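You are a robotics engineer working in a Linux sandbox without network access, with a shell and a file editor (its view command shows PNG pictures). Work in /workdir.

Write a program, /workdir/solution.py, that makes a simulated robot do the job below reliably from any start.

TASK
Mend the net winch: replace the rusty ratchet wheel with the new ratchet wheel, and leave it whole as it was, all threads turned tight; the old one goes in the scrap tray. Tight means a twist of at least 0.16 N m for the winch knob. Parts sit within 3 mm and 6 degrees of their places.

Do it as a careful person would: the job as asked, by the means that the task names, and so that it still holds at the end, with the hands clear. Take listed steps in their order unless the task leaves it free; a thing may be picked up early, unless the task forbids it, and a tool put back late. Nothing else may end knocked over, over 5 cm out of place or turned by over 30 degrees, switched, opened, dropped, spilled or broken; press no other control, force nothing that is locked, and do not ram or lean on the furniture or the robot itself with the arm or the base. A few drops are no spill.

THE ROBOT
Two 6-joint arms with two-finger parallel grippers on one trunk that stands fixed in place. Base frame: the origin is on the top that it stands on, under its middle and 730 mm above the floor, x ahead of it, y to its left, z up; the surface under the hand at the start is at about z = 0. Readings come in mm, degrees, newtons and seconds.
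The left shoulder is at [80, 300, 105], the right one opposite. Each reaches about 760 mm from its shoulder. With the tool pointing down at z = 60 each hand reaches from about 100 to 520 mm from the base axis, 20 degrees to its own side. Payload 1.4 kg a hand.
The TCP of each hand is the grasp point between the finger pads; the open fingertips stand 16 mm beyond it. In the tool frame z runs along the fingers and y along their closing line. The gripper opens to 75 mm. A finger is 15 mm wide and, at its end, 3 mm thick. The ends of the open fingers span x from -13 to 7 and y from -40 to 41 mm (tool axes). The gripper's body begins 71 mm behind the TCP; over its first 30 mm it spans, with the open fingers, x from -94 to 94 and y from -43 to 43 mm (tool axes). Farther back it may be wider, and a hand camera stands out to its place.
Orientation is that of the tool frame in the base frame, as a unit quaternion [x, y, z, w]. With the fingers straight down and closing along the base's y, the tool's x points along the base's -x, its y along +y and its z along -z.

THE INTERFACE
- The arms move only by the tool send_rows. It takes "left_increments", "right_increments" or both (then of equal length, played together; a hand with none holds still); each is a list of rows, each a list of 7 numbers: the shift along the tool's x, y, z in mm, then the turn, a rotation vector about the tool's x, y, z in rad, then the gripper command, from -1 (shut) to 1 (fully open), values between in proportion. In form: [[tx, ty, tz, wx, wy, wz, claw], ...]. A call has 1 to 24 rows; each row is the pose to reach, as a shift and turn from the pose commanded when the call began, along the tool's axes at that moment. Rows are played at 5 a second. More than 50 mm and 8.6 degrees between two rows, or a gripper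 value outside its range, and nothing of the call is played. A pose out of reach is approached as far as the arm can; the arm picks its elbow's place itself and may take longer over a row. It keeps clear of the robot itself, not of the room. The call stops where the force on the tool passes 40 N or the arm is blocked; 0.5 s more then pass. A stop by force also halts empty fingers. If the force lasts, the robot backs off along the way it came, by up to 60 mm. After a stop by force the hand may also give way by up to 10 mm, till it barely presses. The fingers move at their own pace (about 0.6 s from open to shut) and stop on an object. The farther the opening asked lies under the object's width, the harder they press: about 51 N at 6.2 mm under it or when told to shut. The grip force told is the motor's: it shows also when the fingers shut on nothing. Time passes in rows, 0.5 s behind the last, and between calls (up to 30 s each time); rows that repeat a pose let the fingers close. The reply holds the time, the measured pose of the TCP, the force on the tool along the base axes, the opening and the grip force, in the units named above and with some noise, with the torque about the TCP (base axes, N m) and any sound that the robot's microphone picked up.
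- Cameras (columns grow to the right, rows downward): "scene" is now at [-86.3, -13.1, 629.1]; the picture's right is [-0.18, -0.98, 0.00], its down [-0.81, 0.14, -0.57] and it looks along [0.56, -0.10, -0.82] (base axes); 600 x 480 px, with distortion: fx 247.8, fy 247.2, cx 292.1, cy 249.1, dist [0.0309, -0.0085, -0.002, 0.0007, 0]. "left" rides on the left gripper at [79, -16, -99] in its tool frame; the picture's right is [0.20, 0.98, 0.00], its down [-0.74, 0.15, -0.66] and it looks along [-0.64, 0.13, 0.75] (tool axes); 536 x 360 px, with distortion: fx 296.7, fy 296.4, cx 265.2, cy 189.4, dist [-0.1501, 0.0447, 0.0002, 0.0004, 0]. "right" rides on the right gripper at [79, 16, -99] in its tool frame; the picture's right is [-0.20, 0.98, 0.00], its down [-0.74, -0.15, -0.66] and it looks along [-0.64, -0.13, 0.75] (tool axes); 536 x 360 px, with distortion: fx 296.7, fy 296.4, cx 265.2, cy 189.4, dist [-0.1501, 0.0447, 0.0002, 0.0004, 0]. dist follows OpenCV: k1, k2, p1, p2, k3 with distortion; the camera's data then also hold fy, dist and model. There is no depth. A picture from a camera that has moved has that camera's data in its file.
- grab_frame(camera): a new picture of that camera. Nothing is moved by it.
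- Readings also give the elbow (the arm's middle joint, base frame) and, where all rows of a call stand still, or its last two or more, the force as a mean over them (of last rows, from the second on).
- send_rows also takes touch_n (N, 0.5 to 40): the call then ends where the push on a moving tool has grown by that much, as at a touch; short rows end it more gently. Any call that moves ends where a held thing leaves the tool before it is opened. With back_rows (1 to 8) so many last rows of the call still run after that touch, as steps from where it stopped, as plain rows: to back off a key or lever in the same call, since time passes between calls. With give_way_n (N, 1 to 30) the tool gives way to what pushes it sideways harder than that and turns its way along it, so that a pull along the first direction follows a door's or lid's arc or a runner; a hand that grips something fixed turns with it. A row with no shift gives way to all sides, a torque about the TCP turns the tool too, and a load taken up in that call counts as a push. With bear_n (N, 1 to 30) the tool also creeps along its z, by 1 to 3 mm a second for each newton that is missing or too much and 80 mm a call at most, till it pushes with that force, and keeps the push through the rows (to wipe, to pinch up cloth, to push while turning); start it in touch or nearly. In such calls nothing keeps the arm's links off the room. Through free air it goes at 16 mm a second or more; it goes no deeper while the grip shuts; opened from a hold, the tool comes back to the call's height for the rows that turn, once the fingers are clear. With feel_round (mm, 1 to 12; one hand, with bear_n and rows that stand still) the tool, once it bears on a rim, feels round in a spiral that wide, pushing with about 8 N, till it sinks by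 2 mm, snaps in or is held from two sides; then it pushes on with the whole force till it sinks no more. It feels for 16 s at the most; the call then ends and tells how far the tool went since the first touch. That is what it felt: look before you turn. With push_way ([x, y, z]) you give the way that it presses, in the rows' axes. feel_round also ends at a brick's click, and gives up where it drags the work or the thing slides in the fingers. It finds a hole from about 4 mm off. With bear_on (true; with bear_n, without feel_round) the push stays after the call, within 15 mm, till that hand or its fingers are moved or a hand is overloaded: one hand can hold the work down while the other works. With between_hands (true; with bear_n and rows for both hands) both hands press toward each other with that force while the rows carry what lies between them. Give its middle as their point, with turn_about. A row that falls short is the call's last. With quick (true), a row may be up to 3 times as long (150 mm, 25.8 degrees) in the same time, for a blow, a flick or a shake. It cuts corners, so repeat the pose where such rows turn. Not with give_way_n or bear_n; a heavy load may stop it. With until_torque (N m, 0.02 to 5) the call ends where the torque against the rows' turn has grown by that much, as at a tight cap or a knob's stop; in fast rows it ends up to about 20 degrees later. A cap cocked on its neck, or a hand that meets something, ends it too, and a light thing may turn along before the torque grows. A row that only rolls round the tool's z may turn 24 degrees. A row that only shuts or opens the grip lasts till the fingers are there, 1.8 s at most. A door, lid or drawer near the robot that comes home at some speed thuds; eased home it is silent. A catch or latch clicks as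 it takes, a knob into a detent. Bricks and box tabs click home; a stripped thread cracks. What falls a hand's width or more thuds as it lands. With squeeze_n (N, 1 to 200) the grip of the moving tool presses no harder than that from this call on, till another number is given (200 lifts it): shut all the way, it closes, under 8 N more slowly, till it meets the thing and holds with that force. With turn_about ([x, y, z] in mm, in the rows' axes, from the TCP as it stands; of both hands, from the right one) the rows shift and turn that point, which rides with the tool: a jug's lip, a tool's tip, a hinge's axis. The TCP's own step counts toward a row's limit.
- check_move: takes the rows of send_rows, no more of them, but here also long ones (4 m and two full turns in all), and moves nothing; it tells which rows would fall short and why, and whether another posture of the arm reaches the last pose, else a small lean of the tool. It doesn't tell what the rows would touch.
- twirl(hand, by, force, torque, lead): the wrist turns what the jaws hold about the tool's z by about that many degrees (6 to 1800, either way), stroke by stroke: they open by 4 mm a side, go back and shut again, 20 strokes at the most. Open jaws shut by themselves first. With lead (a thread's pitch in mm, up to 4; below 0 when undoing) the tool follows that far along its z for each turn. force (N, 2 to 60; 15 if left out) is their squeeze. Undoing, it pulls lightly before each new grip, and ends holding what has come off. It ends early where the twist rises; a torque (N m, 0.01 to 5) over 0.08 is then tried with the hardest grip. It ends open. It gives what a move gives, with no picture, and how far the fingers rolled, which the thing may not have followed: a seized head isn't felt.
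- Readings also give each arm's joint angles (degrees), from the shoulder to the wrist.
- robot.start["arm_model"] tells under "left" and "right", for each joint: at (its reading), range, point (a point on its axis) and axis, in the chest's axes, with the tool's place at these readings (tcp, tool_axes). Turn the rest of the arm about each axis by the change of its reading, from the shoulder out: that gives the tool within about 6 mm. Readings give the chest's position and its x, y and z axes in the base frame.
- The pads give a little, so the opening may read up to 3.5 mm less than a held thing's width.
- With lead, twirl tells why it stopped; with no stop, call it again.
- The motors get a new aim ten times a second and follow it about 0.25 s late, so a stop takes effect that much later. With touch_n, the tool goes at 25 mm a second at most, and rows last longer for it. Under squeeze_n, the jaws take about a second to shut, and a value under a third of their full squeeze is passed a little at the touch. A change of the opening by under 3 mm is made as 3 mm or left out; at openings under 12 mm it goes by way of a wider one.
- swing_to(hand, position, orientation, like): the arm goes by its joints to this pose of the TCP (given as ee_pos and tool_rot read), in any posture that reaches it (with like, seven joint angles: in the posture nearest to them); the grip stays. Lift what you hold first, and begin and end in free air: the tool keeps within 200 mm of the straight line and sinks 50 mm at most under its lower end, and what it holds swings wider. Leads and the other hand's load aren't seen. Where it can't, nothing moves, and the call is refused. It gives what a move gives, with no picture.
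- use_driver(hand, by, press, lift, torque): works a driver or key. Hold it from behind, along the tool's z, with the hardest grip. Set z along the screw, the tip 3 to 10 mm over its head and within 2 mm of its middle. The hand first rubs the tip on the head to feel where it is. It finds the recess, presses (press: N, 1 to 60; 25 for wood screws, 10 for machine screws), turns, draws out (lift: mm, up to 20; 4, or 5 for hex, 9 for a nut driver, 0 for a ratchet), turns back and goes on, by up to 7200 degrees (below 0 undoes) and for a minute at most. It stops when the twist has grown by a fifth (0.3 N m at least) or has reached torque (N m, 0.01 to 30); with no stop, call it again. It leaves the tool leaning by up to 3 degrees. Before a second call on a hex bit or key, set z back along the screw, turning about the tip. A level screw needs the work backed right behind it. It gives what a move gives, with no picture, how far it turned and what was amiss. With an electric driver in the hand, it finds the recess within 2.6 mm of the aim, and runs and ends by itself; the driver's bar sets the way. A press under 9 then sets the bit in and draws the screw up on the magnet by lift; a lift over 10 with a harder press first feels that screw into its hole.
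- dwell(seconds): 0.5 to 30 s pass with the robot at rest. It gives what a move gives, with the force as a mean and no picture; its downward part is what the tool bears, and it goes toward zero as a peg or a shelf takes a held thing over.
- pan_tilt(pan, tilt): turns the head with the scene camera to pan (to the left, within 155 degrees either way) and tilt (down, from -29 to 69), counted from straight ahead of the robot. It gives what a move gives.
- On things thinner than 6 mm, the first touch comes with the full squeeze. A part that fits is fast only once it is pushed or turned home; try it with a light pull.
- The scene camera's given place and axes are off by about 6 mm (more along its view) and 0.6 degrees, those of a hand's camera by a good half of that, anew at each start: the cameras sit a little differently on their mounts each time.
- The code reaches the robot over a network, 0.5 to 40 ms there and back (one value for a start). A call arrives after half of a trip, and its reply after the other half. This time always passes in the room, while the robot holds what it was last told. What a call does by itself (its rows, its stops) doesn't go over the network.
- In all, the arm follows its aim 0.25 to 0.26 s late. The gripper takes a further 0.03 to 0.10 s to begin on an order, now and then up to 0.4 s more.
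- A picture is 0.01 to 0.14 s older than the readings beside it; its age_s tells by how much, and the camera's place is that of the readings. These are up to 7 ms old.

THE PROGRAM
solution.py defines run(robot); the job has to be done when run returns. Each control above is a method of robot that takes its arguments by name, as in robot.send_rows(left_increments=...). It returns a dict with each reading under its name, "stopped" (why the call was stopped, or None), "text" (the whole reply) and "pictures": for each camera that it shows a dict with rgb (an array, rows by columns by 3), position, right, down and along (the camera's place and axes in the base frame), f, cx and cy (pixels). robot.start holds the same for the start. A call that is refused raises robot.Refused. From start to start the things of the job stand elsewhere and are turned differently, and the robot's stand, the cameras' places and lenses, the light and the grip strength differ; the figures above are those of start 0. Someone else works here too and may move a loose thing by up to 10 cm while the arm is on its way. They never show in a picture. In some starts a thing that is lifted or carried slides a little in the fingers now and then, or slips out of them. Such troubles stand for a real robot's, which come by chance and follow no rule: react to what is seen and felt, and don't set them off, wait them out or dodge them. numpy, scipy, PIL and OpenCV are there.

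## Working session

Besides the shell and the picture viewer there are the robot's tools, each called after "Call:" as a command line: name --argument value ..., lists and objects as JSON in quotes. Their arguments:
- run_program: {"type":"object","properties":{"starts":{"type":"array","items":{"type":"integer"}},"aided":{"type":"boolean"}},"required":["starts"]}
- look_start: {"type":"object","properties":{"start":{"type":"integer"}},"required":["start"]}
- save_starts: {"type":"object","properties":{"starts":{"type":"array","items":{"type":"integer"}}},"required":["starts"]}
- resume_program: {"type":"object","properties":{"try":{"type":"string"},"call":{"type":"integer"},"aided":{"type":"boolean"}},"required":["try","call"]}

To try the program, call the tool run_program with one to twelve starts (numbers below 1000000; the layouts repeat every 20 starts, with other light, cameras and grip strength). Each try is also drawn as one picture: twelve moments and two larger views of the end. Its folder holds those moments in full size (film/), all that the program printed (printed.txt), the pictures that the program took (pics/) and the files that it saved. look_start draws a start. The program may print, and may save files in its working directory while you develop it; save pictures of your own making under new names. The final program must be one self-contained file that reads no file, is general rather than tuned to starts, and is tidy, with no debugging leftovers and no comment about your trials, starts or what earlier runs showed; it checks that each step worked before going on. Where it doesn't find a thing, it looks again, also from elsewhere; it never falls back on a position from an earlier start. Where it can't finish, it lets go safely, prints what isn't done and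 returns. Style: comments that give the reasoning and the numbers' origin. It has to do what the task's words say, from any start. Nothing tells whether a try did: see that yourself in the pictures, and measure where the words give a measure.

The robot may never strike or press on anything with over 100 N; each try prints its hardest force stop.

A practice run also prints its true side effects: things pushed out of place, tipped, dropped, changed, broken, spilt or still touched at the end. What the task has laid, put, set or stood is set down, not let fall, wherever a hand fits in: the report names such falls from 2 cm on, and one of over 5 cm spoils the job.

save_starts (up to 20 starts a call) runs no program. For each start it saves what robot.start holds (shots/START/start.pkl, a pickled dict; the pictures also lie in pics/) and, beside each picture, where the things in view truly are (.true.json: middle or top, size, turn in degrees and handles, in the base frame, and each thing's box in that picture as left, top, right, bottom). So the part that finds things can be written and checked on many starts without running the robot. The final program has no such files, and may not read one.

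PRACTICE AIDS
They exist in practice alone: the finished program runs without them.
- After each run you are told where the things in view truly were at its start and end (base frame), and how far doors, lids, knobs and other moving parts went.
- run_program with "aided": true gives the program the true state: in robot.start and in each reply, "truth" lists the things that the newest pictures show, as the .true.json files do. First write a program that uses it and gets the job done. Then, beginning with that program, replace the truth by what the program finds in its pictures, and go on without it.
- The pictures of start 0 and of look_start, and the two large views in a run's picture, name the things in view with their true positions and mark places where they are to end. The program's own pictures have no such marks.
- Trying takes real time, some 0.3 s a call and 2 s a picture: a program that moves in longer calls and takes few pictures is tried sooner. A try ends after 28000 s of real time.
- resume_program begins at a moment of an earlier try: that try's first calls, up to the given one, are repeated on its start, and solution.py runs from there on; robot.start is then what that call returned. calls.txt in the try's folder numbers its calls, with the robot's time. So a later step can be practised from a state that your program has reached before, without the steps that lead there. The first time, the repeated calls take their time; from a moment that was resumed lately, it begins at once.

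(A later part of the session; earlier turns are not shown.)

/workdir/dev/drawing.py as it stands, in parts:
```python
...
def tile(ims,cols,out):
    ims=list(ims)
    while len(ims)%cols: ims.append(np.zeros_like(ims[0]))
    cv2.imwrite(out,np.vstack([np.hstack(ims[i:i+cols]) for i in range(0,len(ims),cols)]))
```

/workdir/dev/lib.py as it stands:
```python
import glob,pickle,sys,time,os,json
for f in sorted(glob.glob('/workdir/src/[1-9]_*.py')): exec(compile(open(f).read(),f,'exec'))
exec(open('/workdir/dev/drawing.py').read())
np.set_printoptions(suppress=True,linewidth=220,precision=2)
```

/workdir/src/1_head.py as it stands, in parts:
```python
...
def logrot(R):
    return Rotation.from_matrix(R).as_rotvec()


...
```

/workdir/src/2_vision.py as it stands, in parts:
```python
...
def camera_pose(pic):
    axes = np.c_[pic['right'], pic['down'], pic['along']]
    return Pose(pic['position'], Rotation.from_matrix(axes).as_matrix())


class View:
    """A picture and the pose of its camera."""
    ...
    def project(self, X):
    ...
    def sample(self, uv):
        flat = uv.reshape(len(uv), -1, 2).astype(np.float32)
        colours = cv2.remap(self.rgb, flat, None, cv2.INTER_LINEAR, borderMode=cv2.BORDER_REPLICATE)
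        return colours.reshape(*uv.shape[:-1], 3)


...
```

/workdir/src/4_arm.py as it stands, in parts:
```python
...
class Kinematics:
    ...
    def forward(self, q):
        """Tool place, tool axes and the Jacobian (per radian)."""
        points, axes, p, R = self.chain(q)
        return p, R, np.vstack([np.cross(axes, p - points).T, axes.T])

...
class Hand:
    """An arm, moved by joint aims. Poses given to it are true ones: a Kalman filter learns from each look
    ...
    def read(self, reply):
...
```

```bash
cd /workdir; cat dev/common.py; echo ------; cat dev/x2.py; echo ------; cat dev/x3.py; echo -----; cat dev/drawing.py; cat dev/m.py
```

```text
class Job: pass
def setup(robot):
    J=Job(); J.hands={s:Hand(robot,s) for s in ('left','right')}
    t=tr('winch knob'); pl=tr('winch plate'); b=tr('winch repair board')
    W=Pose([*t['centre'][:2],0],rz(pl['yaw'])); J.W=W
    J.plate=Body(plate_shape(),W); J.board=Body([Prism(rect(-330,330,-150,150),0,11,'board',weight=0)],Pose([*b['centre'][:2],0],rz(b['yaw'])))
    J.parts={n:Body(s,Pose(W.p+z*UP,W.R)) for n,s,z in (('rusty',wheel_shape('rust'),35),('drum',drum_shape(),41),('crank',crank_shape(),95.3),('knob',knob_shape(),116))}
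    for h in J.hands.values():
        v=View(robot.start['pictures'][h.side],h.camera); ax=np.arange(-12,12.1,1.); mv=grid(ax,ax,1.4*ax)
        sc=search(v,h.body,[h.body],mv@h.camera.world()[1].T,px=10); p0=h.camera.p.copy(); h.camera.p=h.camera.p-h.camera.R@mv[sc.argmax()]
        sets,_=fit([(v,h.body)],[h.body],{h.camera:(5,0.2)},reaches=(6,4,3)); print(h.side,'cam',h.camera.p-p0,sets[0].support().mean())
    return J
def look(J,h,names,wide=False,tag='look',extra={}):
    v=h.picture(); scene=[J.plate,J.board,*J.parts.values(),h.body]; tg=[J.plate]+[J.parts[n] for n in names]
    p0,R0=h.tool.p.copy(),h.tool.R.copy()
    if wide:
        c,Rc=h.camera.world(); ax=np.arange(-50,51,1.5); mv=grid(ax,ax)@Rc[:,:2].T
        s=sum(search(v,b,scene,mv) for b in tg); to=J.W.p+70*UP-c
        Q=rotvec(np.cross(unit(to+mv[s.argmax()]),unit(to))); h.tool.p,h.tool.R=c+Q@(h.tool.p-c),Q@h.tool.R
    sets,C=fit([(v,b) for b in tg],scene,{h.tool:(20,5) if wide else (3,0.7),**extra},reaches=(14,9,5,3) if wide else (8,5,3))
    h.adopt(); snap(tag,v,sets); SPY.log.append((SPY.n,'look',dict(side=h.side,q=h.q,aim=h.aim,way=h.way,opening=h.opening,tool=(h.tool.p,h.tool.R),cam=(h.camera.p,h.camera.R),pic=v.pic),{}))
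    print('[%d] %s %s dp %s dR %s support %s'%(SPY.n,tag,h.side,h.tool.p-p0,np.degrees(logrot(h.tool.R@R0.T)),np.array([e.support().mean() for e in sets])))
------
def main(robot):
    J=restore('/workdir/runs/006_start0/ck_knob2.pkl'); h=J.hands['right']; W=J.W; y=h.bearing(W.p)
    ALL=['rusty','drum','crank','knob']; tilt=16; A=65; z=119.5; K=J.parts['knob'].pose
    tip=W.p+(z+K.p[2]-116)*UP
    h.move(*[(tip,pointing(y+t,tilt)) for t in np.linspace(-40,-A,6)[1:]]); show(h,'back',tip,pointing(y-A,tilt))
    for k in range(14):
        t0=time.time()
        h.set_opening(0,squeeze_n=30); show(h,'grip')
        ts=np.linspace(0,1,17)[1:]
        path=[]; q=h.q
        for t in ts:
            q=h.solve(tip+t*0.55*UP,pointing(y-A+2*A*t,tilt),q); path.append(q)
        h.follow(path,free=False); show(h,'turn',tip,pointing(y+A,tilt)); print(trs('winch knob','winch crank'))
        z0=h.tip()[2]; top=tip+0.55*UP
        h.follow([h.solve(top+d*UP,pointing(y+A,tilt)) for d in (5,10,10)],free=False); show(h,'pull'); print(trs('winch knob'),'rise',h.tip()[2]-z0)
        if h.tip()[2]-z0>5: break
        h.follow([h.solve(top+d*UP,pointing(y+A,tilt)) for d in (0,)],free=False)
        h.set_opening(50)
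        K.p[2]+=0.54
        if k%3==2:
            look(J,h,ALL,extra={K:((.1,.1,3),.1),J.parts['crank'].pose:(.1,(.1,.1,10))}); print(K.p)
        tip=W.p+(z+K.p[2]-116)*UP
        path=[]; q=h.q
        for t in np.linspace(0,1,9)[1:]:
            q=h.solve(tip,pointing(y+A-2*A*t,tilt),q); path.append(q)
        h.follow(path+path[-1:],quick=True); show(h,'back',tip,pointing(y-A,tilt)); print(trs('winch knob'),'real',time.time()-t0)
    look(J,h,['rusty','drum','crank'])
    checkpoint(J,'off')
------
def attach(pose,parent):
    p,R=pose.world()
    if parent is not None:
        pp,PR=parent.world(); p,R=(p-pp)@PR,PR.T@R
    pose.p,pose.R,pose.parent=p,R,parent
def tool_for(h,pose,p,R):
    Rt=R@pose.R.T
    return p-Rt@pose.p+Rt@TIP,Rt
def look2(J,hs,free,wide=False,tag='look',skip=()):
    vs=[h.picture() for h in hs]; scene=[J.plate,J.board,*J.parts.values(),*[h.body for h in J.hands.values()]]
    tg=[J.plate]+[b for n,b in J.parts.items() if n not in skip]
    old=[(h.tool.p.copy(),h.tool.R.copy()) for h in hs]
    if wide:
        for h,v in zip(hs,vs):
            c,Rc=h.camera.world(); ax=np.arange(-50,51,1.5); mv=grid(ax,ax)@Rc[:,:2].T
            s=sum(search(v,b,scene,mv) for b in tg if h.tool not in b.pose.chain()); to=J.W.p+70*UP-c
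            Q=rotvec(np.cross(unit(to+mv[s.argmax()]),unit(to))); h.tool.p,h.tool.R=c+Q@(h.tool.p-c),Q@h.tool.R
    fr={h.tool:(20,5) if wide else (4,1.2) for h in hs}; fr.update({J.parts[n].pose:d for n,d in free.items()})
    sets,C=fit([(v,b) for v in vs for b in tg],scene,fr,reaches=(14,9,5,3) if wide else (8,5,3))
    for h,v,(p0,R0) in zip(hs,vs,old):
        h.adopt(); snap(tag+'_'+h.side,v,sets)
        SPY.log.append((SPY.n,'look',dict(side=h.side,q=h.q,aim=h.aim,way=h.way,opening=h.opening,tool=(h.tool.p,h.tool.R),cam=(h.camera.p,h.camera.R),pic=v.pic,parts={n:b.pose.world() for n,b in J.parts.items()},others={s:(g.tool.p,g.tool.R,g.opening) for s,g in J.hands.items()}),{}))
        print('[%d] %s %s dp %s dR %s support %s'%(SPY.n,tag,h.side,h.tool.p-p0,np.degrees(logrot(h.tool.R@R0.T)),{e.body.name:round(e.support().mean(),2) for e in sets if e.view is v}))
    print('    ',' '.join('%s %s/%.1f/%.1f'%(n,b.pose.world()[0],heading(b.pose.world()[1][:,0]),lean_of(b.pose.world()[1])) for n,b in J.parts.items() if n in free))
    print('    ',trs('winch knob','winch crank','strap drum','rusty ratchet wheel'))
SH=((.4,.4,.2),(.2,.2,4)); LO=((5,5,.1),(.1,.1,5)); HE=(2,2)
def main(robot):
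    J=restore('/workdir/runs/008_start0/ck_off.pkl'); r,l=J.hands['right'],J.hands['left']; W=J.W; y=r.bearing(W.p)
    for n,b in J.parts.items(): b.name=n
    J.plate.name='plate'
    K,Dr,Cr,Ru=[J.parts[n].pose for n in ('knob','drum','crank','rusty')]
    Dr.R=rz(-97); Ru.R=rz(-97)
    K.p=np.array([289.5,-45.5,134.5]); attach(K,r.tool)
    look2(J,[r],dict(knob=HE,crank=SH,rusty=SH,drum=SH))
    park=np.array([410.,-170,11]); yp=r.bearing(park)
    r.move((W.p+152*UP,pointing(y+65,16)),(W.p+152*UP,pointing(y,16)),(park+100*UP,pointing(yp,16)),pace=35)
    Rk=K.world()[1]; Rk=rz(heading(Rk[:,0]))
    r.move(tool_for(r,K,park+12*UP,Rk)); show(r,'above'); print(trs('winch knob'))
    r.move(tool_for(r,K,park-3*UP,Rk),pace=6,free=False); show(r,'down'); print(trs('winch knob'))
    r.set_opening(50); attach(K,None); K.p[2]=11; K.R=Rk
    r.move((r.tip()+30*UP,r.tool.R)); look2(J,[r],dict(knob=LO,crank=SH,rusty=SH,drum=SH))
    r.claw=1.0
    r.move((r.tip()+100*UP,r.tool.R),(W.p-135*rz(y)[:,0]+150*UP,pointing(y,25)),pace=40); show(r,'observer')
    look2(J,[r],dict(crank=SH,rusty=SH,drum=SH),wide=True,skip=['knob'])
    yl=l.bearing(W.p); u=rz(yl)[:,0]
    l.move((l.tip()+[-30,0,60],pointing(0,22)),(W.p-110*u+170*UP,pointing(yl,25)),pace=40); show(l)
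    look2(J,[l],dict(crank=SH,rusty=SH,drum=SH),wide=True,skip=['knob'])
    R=pointing(yl,38); tip=W.p+72*UP+R@(TIP-[-2,0,4])
    l.move((tip-55*u+25*UP,R)); look2(J,[l],dict(crank=SH,rusty=SH,drum=SH),skip=['knob'])
    l.move((tip,R),pace=12); show(l,'at drum',tip,R); look2(J,[l,r],dict(crank=SH,rusty=SH,drum=SH),skip=['knob'])
    print(l.settle(tip,R,tries=3)); show(l,'settled',tip,R)
    checkpoint(J,'drum')
    l.set_opening(0,squeeze_n=200); show(l,'grip',tip,R); attach(Cr,Dr); attach(Dr,l.tool)
    for z in (30,60,102):
        l.move((tip+z*UP,R),pace=10,free=False); show(l,'lift',tip+z*UP,R)
        look2(J,[l,r],dict(crank=SH,rusty=SH,drum=HE),skip=['knob'])
    checkpoint(J,'lifted')
    r.move((W.p-110*rz(y)[:,0]+85*UP,pointing(y,38)),pace=30); look2(J,[r],dict(rusty=SH,drum=HE),skip=['knob'],tag='low')
    r.move((W.p-135*rz(y)[:,0]+150*UP,pointing(y,25)),pace=40)
    park=np.array([410.,60,11]); yp=l.bearing(park)
    Rd=rz(heading(Dr.world()[1][:,0])+yp-yl)
    l.move(tool_for(l,Dr,park+135*UP,Rd),tool_for(l,Dr,park+15*UP,Rd)); show(l,'above'); print(trs('strap drum','winch crank'))
    l.move(tool_for(l,Dr,park-3*UP,Rd),pace=6,free=False); show(l,'down'); print(trs('strap drum','winch crank'))
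    l.set_opening(75); attach(Dr,None); Dr.p[2]=11; Dr.R=Rd; print(trs('strap drum','winch crank'))
    up=rz(yp)[:,0]
    l.move((l.tip()-55*up+25*UP,l.tool.R)); look2(J,[l],dict(crank=SH,drum=LO),skip=['knob'])
    l.move((l.tip()+100*UP,l.tool.R),(W.p-80*u+150*UP,pointing(yl,22)),pace=40); look2(J,[l,r],dict(rusty=SH),skip=['knob','drum','crank'])
    checkpoint(J,'parked')
    for d,z,t in ((60,110,18),(50,70,25)):
        l.move((W.p-d*u+z*UP,pointing(yl,t))); look2(J,[l],dict(rusty=SH),skip=['knob','drum','crank'])
    l.move((W.p-170*u+150*UP,pointing(yl,28)),pace=40)
    for dy,d,z,t in ((0,50,125,5),(0,50,70,15),(-35,50,70,15)):
        r.move((W.p-d*rz(y+dy)[:,0]+z*UP,pointing(y+dy,t))); look2(J,[r],dict(rusty=SH),skip=['knob','drum','crank'])
    checkpoint(J,'wheel')
-----
def draw(view, sets, scale=3, crop=True, flip=True):
    im = cv2.resize((255*(view.pic['rgb'][..., ::-1]/255.)**0.75).astype(np.uint8), None, fx=scale, fy=scale, interpolation=cv2.INTER_CUBIC)
    allp=[]
    for e in sets:
        if e.view is not view: continue
        uv = view.project(e.placed()[0]); sup = e.support() if hasattr(e,'score') else np.ones(len(uv)); allp.append(uv)
        for (u, v), s in zip(uv, sup):
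            cv2.circle(im, (int(((u + .5) * scale - .5)*16), int(((v + .5) * scale - .5)*16)), 18, (0, 255, 0) if s > 0.25 else (255, 0, 255), -1, cv2.LINE_AA, 4)
    if crop and allp:
        uv=np.vstack(allp); c=(uv.min(0)+uv.max(0))/2; n=crop if crop>1 else 260
        x0=int(np.clip(c[0]-n/2,0,view.w-n)); y0=int(np.clip(c[1]-n/2,0,view.h-n))
        im=im[y0*scale:(y0+n)*scale,x0*scale:(x0+n)*scale]
    return np.ascontiguousarray(im[::-1, ::-1]) if flip else im
def tile(ims,cols,out):
    ims=list(ims)
    while len(ims)%cols: ims.append(np.zeros_like(ims[0]))
    cv2.imwrite(out,np.vstack([np.hstack(ims[i:i+cols]) for i in range(0,len(ims),cols)]))
import sys,cv2,numpy as np
# m.py cols scale files...
cols,scale=int(sys.argv[1]),float(sys.argv[2]); ims=[]
for f in sys.argv[3:]:
    im=cv2.imread(f)
    if f.endswith(('left.png','right.png')): im=im[::-1,::-1].copy()
    im=cv2.resize(im,(int(536*scale),int(360*scale)),interpolation=cv2.INTER_AREA if im.shape[1]>536*scale else cv2.INTER_CUBIC)
    cv2.putText(im,f.split('/')[-1],(5,15),cv2.FONT_HERSHEY_SIMPLEX,0.5,(0,255,255),1); ims.append(im)
while len(ims)%cols: ims.append(np.zeros_like(ims[0]))
cv2.imwrite('/workdir/pics/m.png',np.vstack([np.hstack(ims[i:i+cols]) for i in range(0,len(ims),cols)]))
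```

View /workdir/start0/pics/000_scene.png

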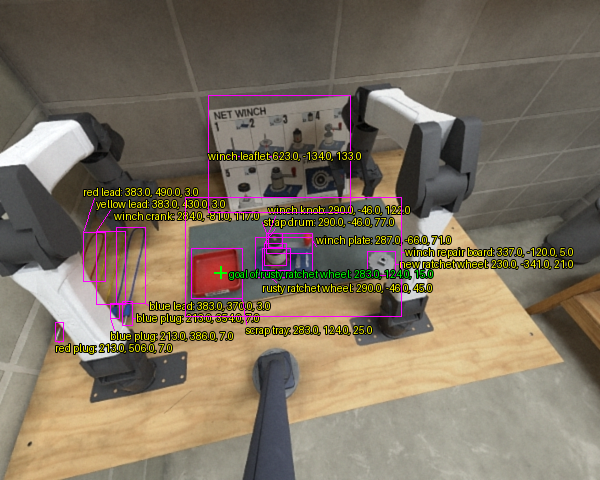

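```bash
cd /workdir; ls shots/0 shots/0/pics; cat shots/0/pics/*scene.true.json | head -c 2500; echo; cat dev/t7.py | head -60; nproc; free -g
```

```text
shots/0:
pics
start.pkl

shots/0/pics:
000_left.json
000_left.png
000_left.true.json
000_right.json
000_right.png
000_right.true.json
000_scene.json
000_scene.png
000_scene.true.json
{"time_s": 0.0, "things": [{"name": "winch plate", "centre": [287.0, -66.0, 71.0], "size": [160.0, 100.0, 120.0], "yaw": -100.0, "tilt": 0, "foot_top_z": [11.0, 131.0], "box": [255, 237, 312, 277]}, {"name": "new ratchet wheel", "centre": [230.0, -341.0, 21.0], "size": [78.0, 78.0, 21.0], "yaw": -134.0, "tilt": 0, "foot_top_z": [11.0, 32.0], "box": [367, 251, 395, 275]}, {"name": "strap drum", "centre": [290.0, -46.0, 77.0], "size": [56.0, 56.0, 74.0], "yaw": -100.0, "tilt": 0, "foot_top_z": [41.0, 114.0], "box": [264, 243, 286, 265]}, {"name": "winch crank", "centre": [284.0, -81.0, 117.0], "size": [116.0, 46.0, 44.0], "yaw": -100.0, "tilt": 0, "foot_top_z": [94.0, 139.0], "box": [266, 233, 312, 253]}, {"name": "winch knob", "centre": [290.0, -46.0, 122.0], "size": [36.0, 36.0, 14.0], "yaw": -100.0, "tilt": 0, "foot_top_z": [115.0, 129.0], "box": [268, 233, 282, 247]}, {"name": "rusty ratchet wheel", "centre": [290.0, -46.0, 45.0], "size": [78.0, 78.0, 21.0], "yaw": -100.0, "tilt": 0, "foot_top_z": [35.0, 56.0], "box": [262, 248, 290, 270]}, {"name": "winch scrap", "top": [283.0, 124.0, 15.0], "size": [119.0, 119.0], "yaw": -89.0}, {"name": "blue lead", "centre": [383.0, 370.0, 3.0], "corners": [[246.0, 386.0, 7.0], [246.0, 354.0, 7.0], [508.0, 358.0, 2.0], [508.0, 382.0, 2.0]], "top_z": 7.0, "box": [116, 227, 145, 303]}, {"name": "yellow lead", "centre": [383.0, 430.0, 3.0], "corners": [[246.0, 446.0, 7.0], [246.0, 414.0, 7.0], [508.0,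 418.0, 2.0], [508.0, 442.0, 2.0]], "top_z": 7.0, "box": [96, 231, 125, 304]}, {"name": "blue plug", "centre": [213.0, 354.0, 7.0], "size": [14.0, 14.0, 70.0], "yaw": 90.0, "tilt": 90, "foot_top_z": [0.0, 14.0], "box": [122, 301, 132, 325]}, {"name": "winch repair board", "centre": [337.0, -120.0, 5.0], "size": [660.0, 300.0, 10.0], "yaw": -89.0, "tilt": 0, "foot_top_z": [0.0, 11.0], "box": [185, 197, 401, 316]}, {"name": "blue plug", "centre": [213.0, 386.0, 7.0], "size": [14.0, 14.0, 70.0], "yaw": 90.0, "tilt": 90, "foot_top_z": [0.0, 14.0], "box": [110, 303, 119, 318]}, {"name": "red lead", "centre": [383.0, 490.0, 3.0], "corners": [[246.0, 506.0, 7.0], [246.0, 474.0, 7.0], [508.0, 478.0, 2.0], [508.0, 502.0, 2.0]], "top_z": 7.0, "box": [83, 232, 105, 281]}, {"name": "scrap tray", "centre": [283.0, 124.0, 25.0], "size": [125.0, 125.0, 28.0], "yaw": -89.0, "tilt": 0, "foot_top_z": [11.0, 39.0], "box": [191, 248, 242, 298]}, {"name": "winch leaflet", "centre": [623.0, -134.0, 133.0], "size": [420.0, 193.0, 265.0], "yaw": -
exec(open('/workdir/dev/lib.py').read())
S=pickle.load(open('shots/0/start.pkl','rb'))
class Rb: start=S
H={s:Hand(Rb,s) for s in ('left','right')}
for s,d in (('left',[3.32,.44,-.56]),('right',[-1.55,2.52,7.36])): H[s].camera.p+=d
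W=Pose([290,-46,0],rz(-100)); plate=Body(plate_shape(),W)
board=Body([Prism(rect(-330,330,-150,150),0,11,'board',weight=0)],Pose([337,-120,0],rz(-89)))
def parts(): return {n:Body(s,Pose(W.p+z*UP,W.R)) for n,s,z in (('rusty',wheel_shape('rust'),35),('drum',drum_shape(),41),('crank',crank_shape(),95.3),('knob',knob_shape(),116))}
out=[]
g=[l for l in pickle.load(open('runs/004_start0/log.pkl','rb')) if l[0]=='grab']; vs=pickle.load(open('dev/views4.pkl','rb'))
for i,(l,(p,R)) in enumerate(zip(g,vs)):
    h=H[l[1]]; h.read(l[5]['state']); P=parts()
    h.tool.R=R@h.camera.R.T; h.tool.p=p-h.tool.R@h.camera.p
    v=View(l[5]['pictures'][l[1]],h.camera); sc=[plate,board,*P.values(),h.body]
    sets,C=fit([(v,b) for b in [plate,*P.values()]],sc,{h.tool:(20,5)},reaches=(6,4,3))
    sup=np.concatenate([e.support() for e in sets]).mean()
    out.append(dict(side=l[1],q=h.q,p=h.tool.p,R=h.tool.R,C=C[:6,:6],sup=sup,tag='4.%d'%i,way=None))
for run in ('008','009'):
  for n,name,d,_ in pickle.load(open('runs/%s_start0/log.pkl'%run,'rb')):
    if name!='look' or n>153 or run=='008' or n==129: continue
    h=H[d['side']]; h.tool.p,h.tool.R=d['tool']; h.body=Body(hand_shape(d['opening'],h.mirror),h.tool); P=parts()
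    for k in P: P[k].pose.p,P[k].pose.R=d['parts'][k]
    v=View(d['pic'],h.camera); sc=[plate,board,*P.values(),h.body]
    sets,C=fit([(v,b) for b in [plate,*[P[k] for k in P if k!='knob']]],sc,{h.tool:(20,5)},reaches=(6,4,3))
    out.append(dict(side=d['side'],q=d['q'],p=h.tool.p,R=h.tool.R,C=C[:6,:6],sup=np.concatenate([e.support() for e in sets]).mean(),tag='9.%d'%n,way=d['way']))
for side in H:
    for o in out:
        if o['side']!=side: continue
        k=H[side].kin; q=k.inverse(o['p'],o['R'],o['q'])
        print(side,o['tag'],o['q'].round(0),'off',q-o['q'],'sup %.2f'%o['sup'],'sd',np.sqrt(np.diag(o['C']))[:3],np.degrees(np.sqrt(np.diag(o['C']))[3:]),o['way'])
pickle.dump(out,open('dev/looks0.pkl','wb'))
2
               total        used        free      shared  buff/cache   available
Mem:               3           0           3           0           0           3
Swap:              0           0           0
```

```bash
cd /workdir; cat > dev/s1.py <<'EOF'
exec(open('/workdir/dev/lib.py').read())
ims=[]
for s in range(20):
    st=pickle.load(open(f'shots/{s}/start.pkl','rb')); pic=st['pictures']['scene']
    v=View(pic,camera_pose(pic))
    xs=np.arange(520,80,-2.); ys=np.arange(340,-500,-2.)
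    X=np.stack([*np.meshgrid(xs,ys,indexing='ij'),np.full((len(xs),len(ys)),20.)],-1)
    im=v.sample(v.project(X)).astype(np.uint8)[...,::-1].copy()
    cv2.putText(im,str(s),(5,15),0,0.5,(0,255,255),1); ims.append(im)
tile(ims,4,'pics/m.png')
EOF
python3 dev/s1.py
```

```text
(no output)
```

View /workdir/pics/m.png

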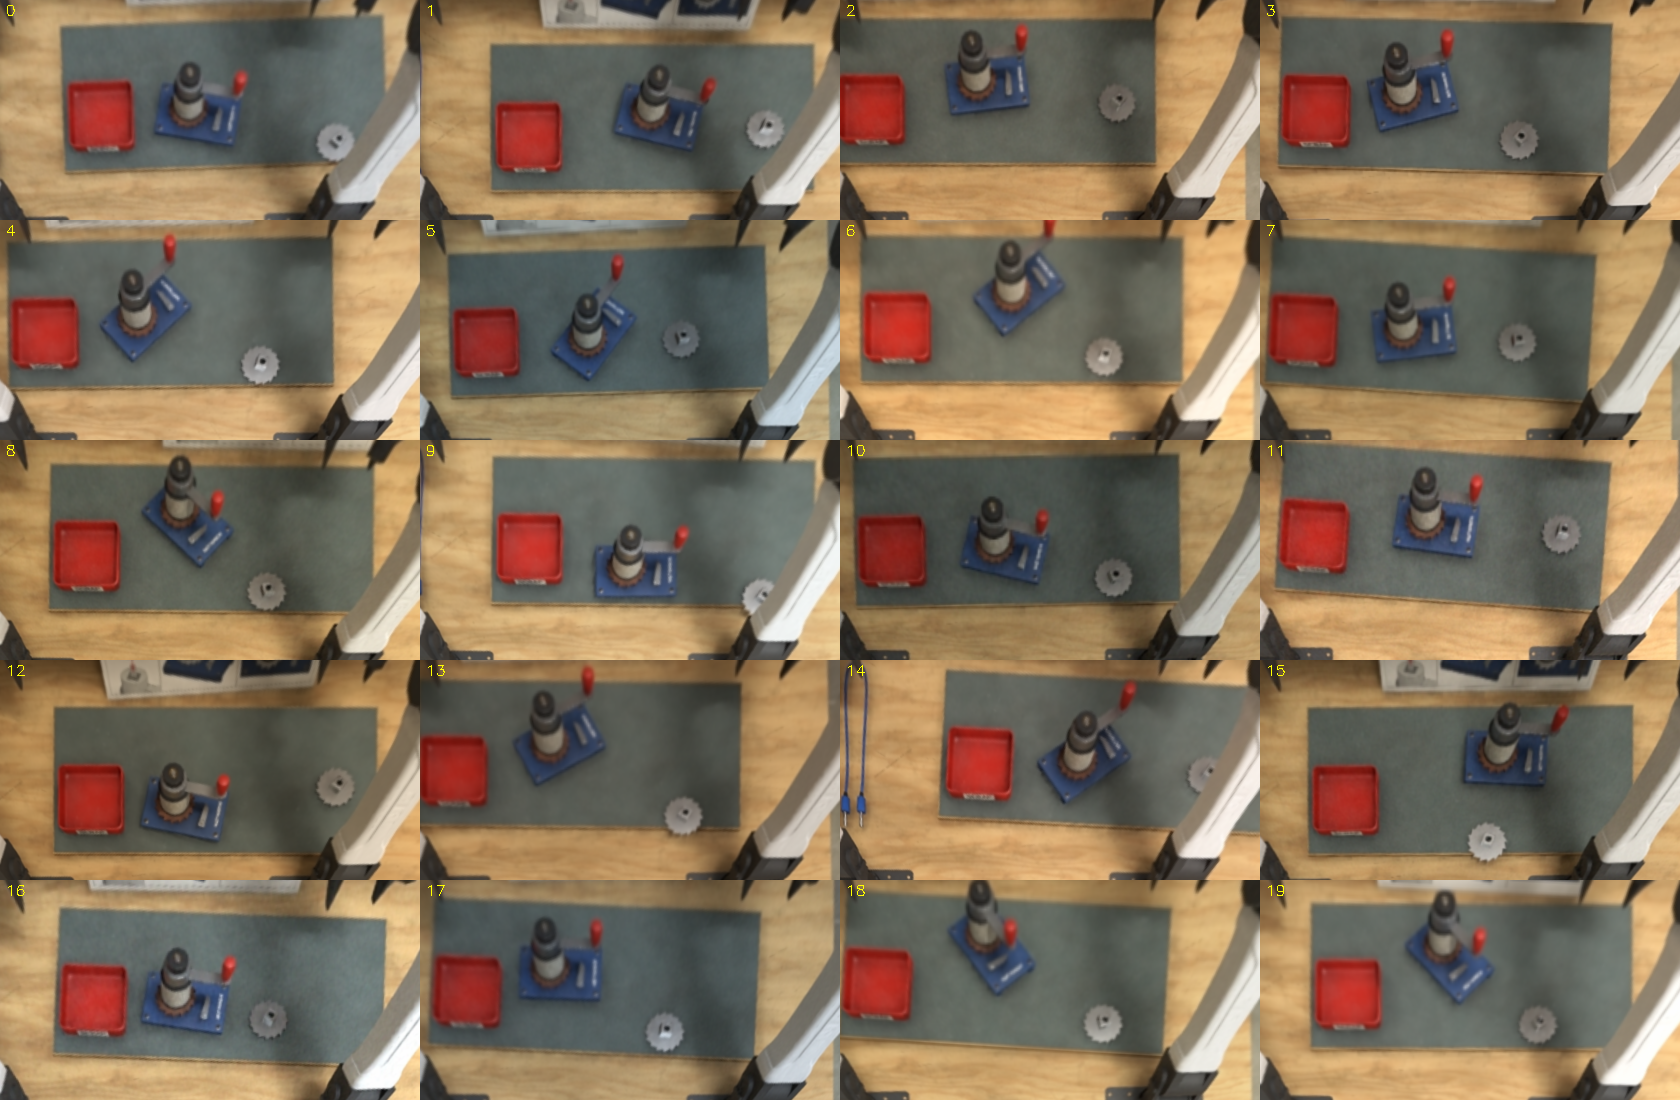

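```bash
cd /workdir; python3 - <<'EOF'
exec(open('/workdir/dev/lib.py').read())
S=pickle.load(open('shots/0/start.pkl','rb'))
class Rb: start=S
H={s:Hand(Rb,s) for s in ('left','right')}
log=pickle.load(open('runs/009_start0/log.pkl','rb'))
for n,name,d,r in log:
    if name=='grab_frame': print(n,r.keys()); break
for n,name,d,_ in log:
    if name!='look': continue
    h=H[d['side']]; p,R,_=h.kin.forward(d['q']); c=camera_pose(d['pic'])
    print(n,d['side'],(c.p-p)@R-h.camera.p,np.degrees(logrot((R@h.camera.R).T@c.R)),d['pic']['age_s'] if 'age_s' in d['pic'] else None)
for s in range(20):
    T={t['name']:t for t in json.load(open(f'shots/{s}/pics/000_scene.true.json'))['things']}
    w=T.get('new ratchet wheel'); k=T['winch knob']; b=T['winch repair board']; t=T['scrap tray']
    print(s,'shaft',k['centre'][:2],T['winch plate']['yaw'],'board',b['centre'][:2],b['yaw'],'tray',t['centre'][:2],t['yaw'],'wheel',w and (w['centre'],w['yaw'],round(np.hypot(w['centre'][0]-60,w['centre'][1]+300))),'leaflet',T['winch leaflet']['centre'],T['winch leaflet']['yaw'])
EOF
```

```text
123 dict_keys(['stopped', 'taken', 'truth'])
123 right [ 0.08  0.13 -0.3 ] [ 0.03 -0.04  0.09] 0.021
129 right [ 0.36  0.23 -0.06] [-0.02 -0.05  0.05] 0.028
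131 right [ 0.55  0.05 -0.02] [-0.02 -0.09  0.09] 0.021
133 left [0.01 0.19 0.08] [-0.03 -0.01  0.1 ] 0.033
135 left [ 0.03  0.   -0.07] [-0.15  0.06  0.03] 0.039
138 left [ 0.21  0.42 -0.11] [-0.04 -0.02  0.01] 0.028
138 right [ 0.24  0.25 -0.23] [-0.04 -0.34  0.13] 0.016
145 left [-0.09  0.03 -0.09] [-0.1   0.09  0.11] 0.037
145 right [ 0.24  0.25 -0.23] [-0.04 -0.35  0.13] 0.024
148 left [ 0.11  0.06 -0.01] [-0.01 -0.01  0.  ] 0.016
148 right [ 0.24  0.25 -0.23] [-0.04 -0.35  0.13] 0.036
151 left [-0.04  0.11 -0.32] [-0.05  0.    0.02] 0.039
151 right [ 0.24  0.25 -0.23] [-0.04 -0.35  0.13] 0.026
153 right [0.11 0.14 0.12] [-0.06 -0.01  0.  ] 0.032
159 left [-0.08 -0.35 -0.19] [-0.02  0.02  0.02] 0.017
162 left [ 0.21  0.52 -0.3 ] [-0.04 -0.05  0.05] 0.041
162 right [ 0.68  0.16 -0.28] [ 0.51  0.05 -0.09] 0.018
164 left [ 0.07 -0.28 -0.14] [-0.06  0.02  0.02] 0.039
166 left [0.16 0.24 0.06] [-0.15  0.06  0.01] 0.021
169 right [ 0.21 -0.07 -0.17] [-0.02 -0.03 -0.05] 0.036
171 right [ 0.22  0.08 -0.03] [ 0.01 -0.02  0.11] 0.041
173 right [ 0.34  0.07 -0.21] [-0.    0.04  0.03] 0.034
0 shaft [290.0, -46.0] -100.0 board [337.0, -120.0] -89.0 tray [283.0, 124.0] -89.0 wheel ([230.0, -341.0, 21.0], -134.0, 175) leaflet [623.0, -134.0, 133.0] -89.0
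1 shaft [285.0, -116.0] -104.0 board [288.0, -125.0] -90.0 tray [238.0, 120.0] -90.0 wheel ([261.0, -350.0, 21.0], -108.0, 207) leaflet [567.0, -115.0, 133.0] -91.0
2 shaft [339.0, 56.0] -83.0 board [337.0, 19.0] -90.0 tray [287.0, 264.0] -90.0 wheel ([310.0, -226.0, 21.0], -132.0, 261) leaflet [630.0, 124.0, 133.0] -88.0
3 shaft [321.0, 52.0] -76.0 board [335.0, -28.0] -92.0 tray [296.0, 218.0] -92.0 wheel ([240.0, -174.0, 21.0], 45.0, 220) leaflet [623.0, -46.0, 133.0] -92.0
4 shaft [306.0, 75.0] -47.0 board [334.0, 11.0] -89.0 tray [280.0, 255.0] -89.0 wheel ([225.0, -169.0, 21.0], -16.0, 211) leaflet [610.0, 54.0, 133.0] -89.0
5 shaft [283.0, 3.0] -37.0 board [335.0, -39.0] -89.0 tray [279.0, 204.0] -89.0 wheel ([292.0, -187.0, 21.0], 18.0, 258) leaflet [622.0, 11.0, 133.0] -87.0
6 shaft [353.0, 4.0] -51.0 board [338.0, -19.0] -90.0 tray [286.0, 226.0] -90.0 wheel ([240.0, -183.0, 21.0], -108.0, 215) leaflet [624.0, -10.0, 133.0] -88.0
7 shaft [278.0, 49.0] -83.0 board [314.0, -3.0] -94.0 tray [280.0, 244.0] -94.0 wheel ([262.0, -177.0, 21.0], 100.0, 237) leaflet [611.0, -25.0, 133.0] -94.0
8 shaft [377.0, -11.0] -133.0 board [338.0, -75.0] -90.0 tray [288.0, 170.0] -90.0 wheel ([228.0, -185.0, 21.0], 13.0, 204) leaflet [621.0, -185.0, 133.0] -90.0
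9 shaft [250.0, -69.0] -89.0 board [338.0, -125.0] -90.0 tray [288.0, 120.0] -90.0 wheel ([203.0, -342.0, 21.0], -127.0, 149) leaflet [623.0, -145.0, 133.0] -93.0Traceback (most recent call last):
  File "<stdin>", line 15, in <module>
KeyError: 'winch leaflet'
```

```bash
cd /workdir; ls runs/009_start0 runs/009_start0/film; cat runs/009_start0/printed.txt | cut -c1-260 | head -70
```

```text
runs/009_start0:
calls.txt
ck_drum.pkl
ck_lifted.pkl
ck_parked.pkl
ck_wheel.pkl
dbg_0123_look_right.jpg
dbg_0129_look_right.jpg
dbg_0131_look_right.jpg
dbg_0133_look_left.jpg
dbg_0135_look_left.jpg
dbg_0138_look_left.jpg
dbg_0138_look_right.jpg
dbg_0145_look_left.jpg
dbg_0145_look_right.jpg
dbg_0148_look_left.jpg
dbg_0148_look_right.jpg
dbg_0151_look_left.jpg
dbg_0151_look_right.jpg
dbg_0153_low_right.jpg
dbg_0159_look_left.jpg
dbg_0162_look_left.jpg
dbg_0162_look_right.jpg
dbg_0164_look_left.jpg
dbg_0166_look_left.jpg
dbg_0169_look_right.jpg
dbg_0171_look_right.jpg
dbg_0173_look_right.jpg
film
film.png
log.pkl
pics
printed.txt
solution.py

runs/009_start0/film:
00_69s.png
01_80s.png
02_91s.png
03_103s.png
04_116s.png
05_134s.png
06_161s.png
07_185s.png
08_208s.png
09_233s.png
10_262s.png
11_276s.png
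[123] look right dp [-0.12  0.08  0.27] dR [-0.23 -0.04  0.71] support {'plate': np.float64(0.5), 'rusty': np.float64(0.72), 'drum': np.float64(0.67), 'crank': np.float64(0.48), 'knob': np.float64(0.57)}
     rusty [289.81 -45.98  35.01]/-97.2/0.0 drum [289.69 -46.02  41.05]/-97.0/0.0 crank [289.9  -46.31  95.18]/-97.7/0.1 knob [289.67 -44.6  134.92]/-99.3/0.6
     knob:[289.0, -45.0, 141.0]/-93.0/0 crank:[285.0, -82.0, 117.0]/-98.0/0 drum:[290.0, -46.0, 77.0]/-97.0/0 rusty:[290.0, -46.0, 45.0]/-97.0/0
[125 226s] above right tip [ 407.71 -170.11   27.85] aim-q [ 0.4   0.49  1.01 -1.42 -0.44  0.72] F [0.3, -0.2, 1.8] T [-0.08, 0.08, 0.04] open 35.0/29
knob:[405.0, -185.0, 29.0]/173.0/1
[126 228s] down right tip [ 407.53 -170.08   16.54] aim-q [ 0.39  0.79  1.59 -2.3  -0.47  0.6 ] F [0.3, -0.9, 5.0] T [-0.05, 0.07, 0.06] open 35.0/29
knob:[405.0, -185.0, 18.0]/173.0/1
[129] look right dp [-1.35  0.47 -0.91] dR [-0.09 -0.51  0.23] support {'plate': np.float64(0.93), 'knob': np.float64(0.71)}
     rusty [289.81 -45.98  35.01]/-97.2/0.0 drum [289.69 -46.02  41.05]/-97.0/0.0 crank [289.9  -46.31  95.18]/-97.7/0.1 knob [ 409.02 -168.88   11.  ]/167.3/0.0
     knob:[405.0, -185.0, 18.0]/174.0/0 crank:[285.0, -82.0, 117.0]/-98.0/0 drum:[290.0, -46.0, 77.0]/-97.0/0 rusty:[290.0, -46.0, 45.0]/-97.0/0
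[130 233s] observer right tip [ 197.29 -144.35  151.11] aim-q [-0.04 -0.19  0.5   0.92  0.58  0.38] F [1.2, 0.6, 1.9] T [0.08, -0.04, 0.05] open 75.0/0
[131] look right dp [-7.51  0.65 11.45] dR [-0.12  0.14  0.08] support {'plate': np.float64(0.7), 'rusty': np.float64(0.75), 'drum': np.float64(0.76), 'crank': np.float64(0.48)}
     rusty [289.75 -45.92  35.01]/-97.0/0.0 drum [289.6  -46.12  41.  ]/-97.0/0.1 crank [289.91 -46.25  95.18]/-97.3/0.1
     knob:[405.0, -185.0, 18.0]/174.0/0 crank:[285.0, -82.0, 117.0]/-98.0/0 drum:[290.0, -46.0, 77.0]/-97.0/0 rusty:[290.0, -46.0, 45.0]/-97.0/0
[132 237s]  left tip [225.83  45.06 167.74] aim-q [ 0.01  0.65 -1.11 -0.73 -0.21 -0.9 ] F [-1.3, 3.5, -3.4] T [0.07, 0.05, 0.03] open 75.0/0
[133] look left dp [-5.09 -1.79  1.8 ] dR [-0.56 -0.47  1.14] support {'plate': np.float64(0.57), 'rusty': np.float64(0.52), 'drum': np.float64(0.77), 'crank': np.float64(0.41)}
     rusty [289.73 -46.02  35.02]/-96.7/0.0 drum [289.6  -46.15  41.  ]/-97.0/0.0 crank [289.84 -46.46  95.24]/-97.1/0.1
     knob:[405.0, -185.0, 18.0]/174.0/0 crank:[285.0, -82.0, 117.0]/-98.0/0 drum:[290.0, -46.0, 77.0]/-97.0/0 rusty:[290.0, -46.0, 45.0]/-97.0/0
[135] look left dp [0.09 3.19 0.51] dR [ 0.71  0.13 -0.14] support {'plate': np.float64(0.49), 'rusty': np.float64(0.48), 'drum': np.float64(0.67), 'crank': np.float64(0.36)}
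     rusty [289.72 -46.11  35.05]/-97.0/0.0 drum [289.67 -46.31  40.98]/-96.9/0.1 crank [289.8  -46.5   95.28]/-97.0/0.1
     knob:[405.0, -185.0, 18.0]/174.0/0 crank:[285.0, -82.0, 117.0]/-98.0/0 drum:[290.0, -46.0, 77.0]/-97.0/0 rusty:[290.0, -46.0, 45.0]/-97.0/0
[136 241s] at drum left tip [292.42 -49.8   61.46] err [-0.58  0.72  0.46] rot [ 0.04 -0.16 -0.05] aim-q [ 0.14  0.88 -1.17 -0.87 -0.55  0.59] F [-2.5, 2.7, -0.4] T [0.12, 0.02, 0.0] open 75.0/0
[138] look left dp [ 2.49  2.64 -1.6 ] dR [ 0.08 -0.09  0.15] support {'plate': np.float64(0.46), 'rusty': np.float64(0.45), 'drum': np.float64(0.6), 'crank': np.float64(0.44)}
[138] look right dp [0.46 0.06 0.66] dR [-0.22  0.09 -0.42] support {'plate': np.float64(0.75), 'rusty': np.float64(0.69), 'drum': np.float64(0.72), 'crank': np.float64(0.47)}
     rusty [289.5  -45.98  35.1 ]/-96.6/0.1 drum [289.78 -46.49  40.85]/-97.1/0.1 crank [289.52 -46.42  95.35]/-97.1/0.2
     knob:[405.0, -185.0, 18.0]/174.0/0 crank:[285.0, -82.0, 117.0]/-98.0/0 drum:[290.0, -46.0, 77.0]/-97.0/0 rusty:[290.0, -46.0, 45.0]/-97.0/0
False
[141 244s] settled left tip [293.43 -51.49  62.33] err [ 0.43 -0.98  1.32] rot [-0.93  0.41 -0.24] aim-q [ 0.16  0.81 -0.76  0.74 -0.46  0.56] F [-2.1, 3.2, -0.9] T [-0.07, -0.12, -0.02] open 75.0/0
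CHECKPOINT drum call 141
[142 245s] grip left tip [293.13 -51.59  62.42] err [ 0.13 -1.08  1.42] rot [-0.93  0.41 -0.24] aim-q [ 0.11  0.83 -0.76  0.72 -0.49  0.52] F [-1.3, 3.2, -0.4] T [0.04, 0.0, -0.01] open 54.4/51
[143 247s] lift left tip [293.72 -50.14  78.73] err [  0.72   0.37 -12.27] rot [0.45 0.8  0.02] aim-q [ 0.51 -1.8  -2.15  2.17  1.05  0.54] F [0.9, -0.5, -9.7] T [-0.2, -0.02, -0.09] open 54.4/51
[145] look left dp [-0.12 -1.62 -1.16] dR [-0.08 -0.11 -0.19] support {'plate': np.float64(0.63), 'rusty': np.float64(0.47), 'drum': np.float64(0.63), 'crank': np.float64(0.41)}
[145] look right dp [-0.32  0.16 -0.06] dR [-0.07 -0.07 -0.07] support {'plate': np.float64(0.76), 'rusty': np.float64(0.75), 'drum': np.float64(0.68), 'crank': np.float64(0.45)}
     rusty [289.57 -45.71  35.13]/-97.0/0.1 drum [289.96 -45.55  56.45]/-97.1/1.2 crank [289.68 -46.67 110.96]/-97.1/1.2
     knob:[405.0, -185.0, 18.0]/174.0/0 crank:[286.0, -82.0, 131.0]/-98.0/2 drum:[290.0, -46.0, 93.0]/-97.0/2 rusty:[290.0, -46.0, 45.0]/-97.0/0
[146 248s] lift left tip [293.82 -50.78 101.4 ] err [  0.82  -0.26 -19.61] rot [1.46 1.23 0.32] aim-q [ 0.31 -2.74 -2.23  2.11  0.6   0.27] F [1.8, -2.2, -9.6] T [-0.01, -0.01, -0.03] open 54.4/50
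[148] look left dp [-0.01 -0.84 -0.62] dR [-0.08  0.12 -0.23] support {'plate': np.float64(0.63), 'rusty': np.float64(0.68), 'drum': np.float64(0.7), 'crank': np.float64(0.4)}
[148] look right dp [ 0.23 -0.21  0.25] dR [ 0.05  0.1  -0.12] support {'plate': np.float64(0.72), 'rusty': np.float64(0.71), 'drum': np.float64(0.67), 'crank': np.float64(0.46)}
     rusty [289.69 -45.55  35.1 ]/-97.0/0.1 drum [289.92 -45.13  79.75]/-96.9/2.4 crank [290.26 -47.31 134.33]/-96.8/2.3
     knob:[405.0, -185.0, 18.0]/174.0/0 crank:[287.0, -83.0, 154.0]/-97.0/3 drum:[290.0, -46.0, 116.0]/-97.0/3 rusty:[290.0, -46.0, 45.0]/-97.0/0
[149 251s] lift left tip [289.59 -45.23 139.59] err [ -3.41   5.28 -23.41] rot [ 3.66  2.23 -0.27] aim-q [ 0.16 -2.85 -1.92 -0.49  0.55 -0.33] F [1.6, -2.7, -6.7] T [-0.01, 0.0, 0.0] open 54.4/51
[151] look left dp [-1.09 -0.79  0.34] dR [-0.05 -0.04 -0.1 ] support {'plate': np.float64(0.74), 'rusty': np.float64(0.84), 'drum': np.float64(0.74), 'crank': np.float64(0.46)}
[151] look right dp [-0.01 -0.19  0.26] dR [-0.05  0.06 -0.  ] support {'plate': np.float64(0.7), 'rusty': np.float64(0.75), 'drum': np.float64(0.72), 'crank': np.float64(0.37)}
     rusty [289.76 -45.43  35.09]/-97.1/0.1 drum [284.36 -38.66 119.14]/-97.4/5.0 crank [285.84 -43.31 173.8 ]/-97.5/5.1
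     knob:[405.0, -185.0, 18.0]/174.0/0 crank:[282.0, -80.0, 191.0]/-98.0/5 drum:[286.0, -41.0, 155.0]/-98.0/5 rusty:[290.0, -45.0, 45.0]/-97.0/0
CHECKPOINT lifted call 151
[153] low right dp [-1.63 -6.25  0.55] dR [-1.11 -0.9   0.46] support {'plate': np.float64(0.57), 'rusty': np.float64(0.52), 'drum': np.float64(0.65)}
     rusty [289.75 -45.44  35.05]/-97.5/0.1 drum [284.5  -37.48 118.8 ]/-97.4/5.5
     knob:[405.0, -185.0, 18.0]/174.0/0 crank:[282.0, -80.0, 191.0]/-98.0/5 drum:[286.0, -41.0, 155.0]/-98.0/5 rusty:[290.0, -45.0, 45.0]/-97.0/0
[155 257s] above left tip [439.23   9.9  130.5 ] aim-q [-0.63  5.55  3.82  7.1   5.6  -2.14] F [-2.4, -0.7, 16.4] T [-0.02, 0.54, -0.06] open 54.1/49
drum:[433.0, 18.0, 155.0]/-87.0/24 crank:[450.0, -23.0, 183.0]/-85.0/24
[156 262s] down left tip [458.67   0.82 122.08] aim-q [-0.89  5.07  4.68 14.74  5.48 -3.34] F [-0.6, -2.6, 15.4] T [-0.03, 0.47, 0.06] open 53.8/48
drum:[454.0, 8.0, 150.0]/-90.0/38 crank:[475.0, -37.0, 167.0]/-88.0/38
   [157] STOP stopped in row 1 (left hand): the force on the tool passed its limit at 99 N (the readings are from after the stop); the commanded pose is now the measured one
   [157] NOTE stops so far : 1, the hardest at 99 N
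   [157] NOTE stopped in row 1 (left hand) : the force on the tool passed its limit at 99 N (the readings are from after the stop); the commanded pose is now the measured one
drum:[417.0, 27.0, 102.0]/23.0/87 crank:[452.0, 6.0, 69.0]/62.0/91
   [158] NOTE stops so far : 1, the hardest at 99 N
[159] look left dp [-0.07  2.44 -0.05] dR [ 0.56 -1.19 -0.81] support {'plate': np.float64(0.03), 'rusty': np.float64(0.07), 'drum': np.float64(0.09), 'crank': np.float64(0.13)}
     drum [414.15  37.52  10.99]/-76.8/0.0 crank [413.99  37.27  65.85]/-77.7/0.0
     knob:[405.0, -185.0, 18.0]/174.0/0 crank:[414.0, 36.0, 70.0]/-32.0/52 drum:[378.0, 76.0, 73.0]/-31.0/55 rusty:[368.0, 36.0, 46.0]/-97.0/4
   [160] NOTE stops so far : 1, the hardest at 99 N
[162] look left dp [-0.44 -1.2   0.75] dR [-0.02 -0.41 -0.18] support {'plate': np.float64(0.03), 'rusty': np.float64(0.01)}
[162] look right dp [ 0.02 -0.15  1.12] dR [-0.05  0.04 -0.02] support {'plate': np.float64(0.1), 'rusty': np.float64(0.01)}
     rusty [289.75 -45.44  35.04]/-97.7/0.1
     knob:[405.0, -185.0, 18.0]/174.0/0 crank:[506.0, 109.0, 24.0]/-93.0/85 drum:[550.0, 144.0, 28.0]/-89.0/90 rusty:[368.0, 35.0, 45.0]/-97.0/0
CHECKPOINT parked call 162
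   [163] NOTE stops so far : 1, the hardest at 99 N
[164] look left dp [-0.14  1.21 -2.53] dR [ 0.18 -0.42 -0.04] support {'plate': np.float64(0.04), 'rusty': np.float64(0.01)}
     rusty [289.77 -45.43  35.05]/-97.3/0.1
```

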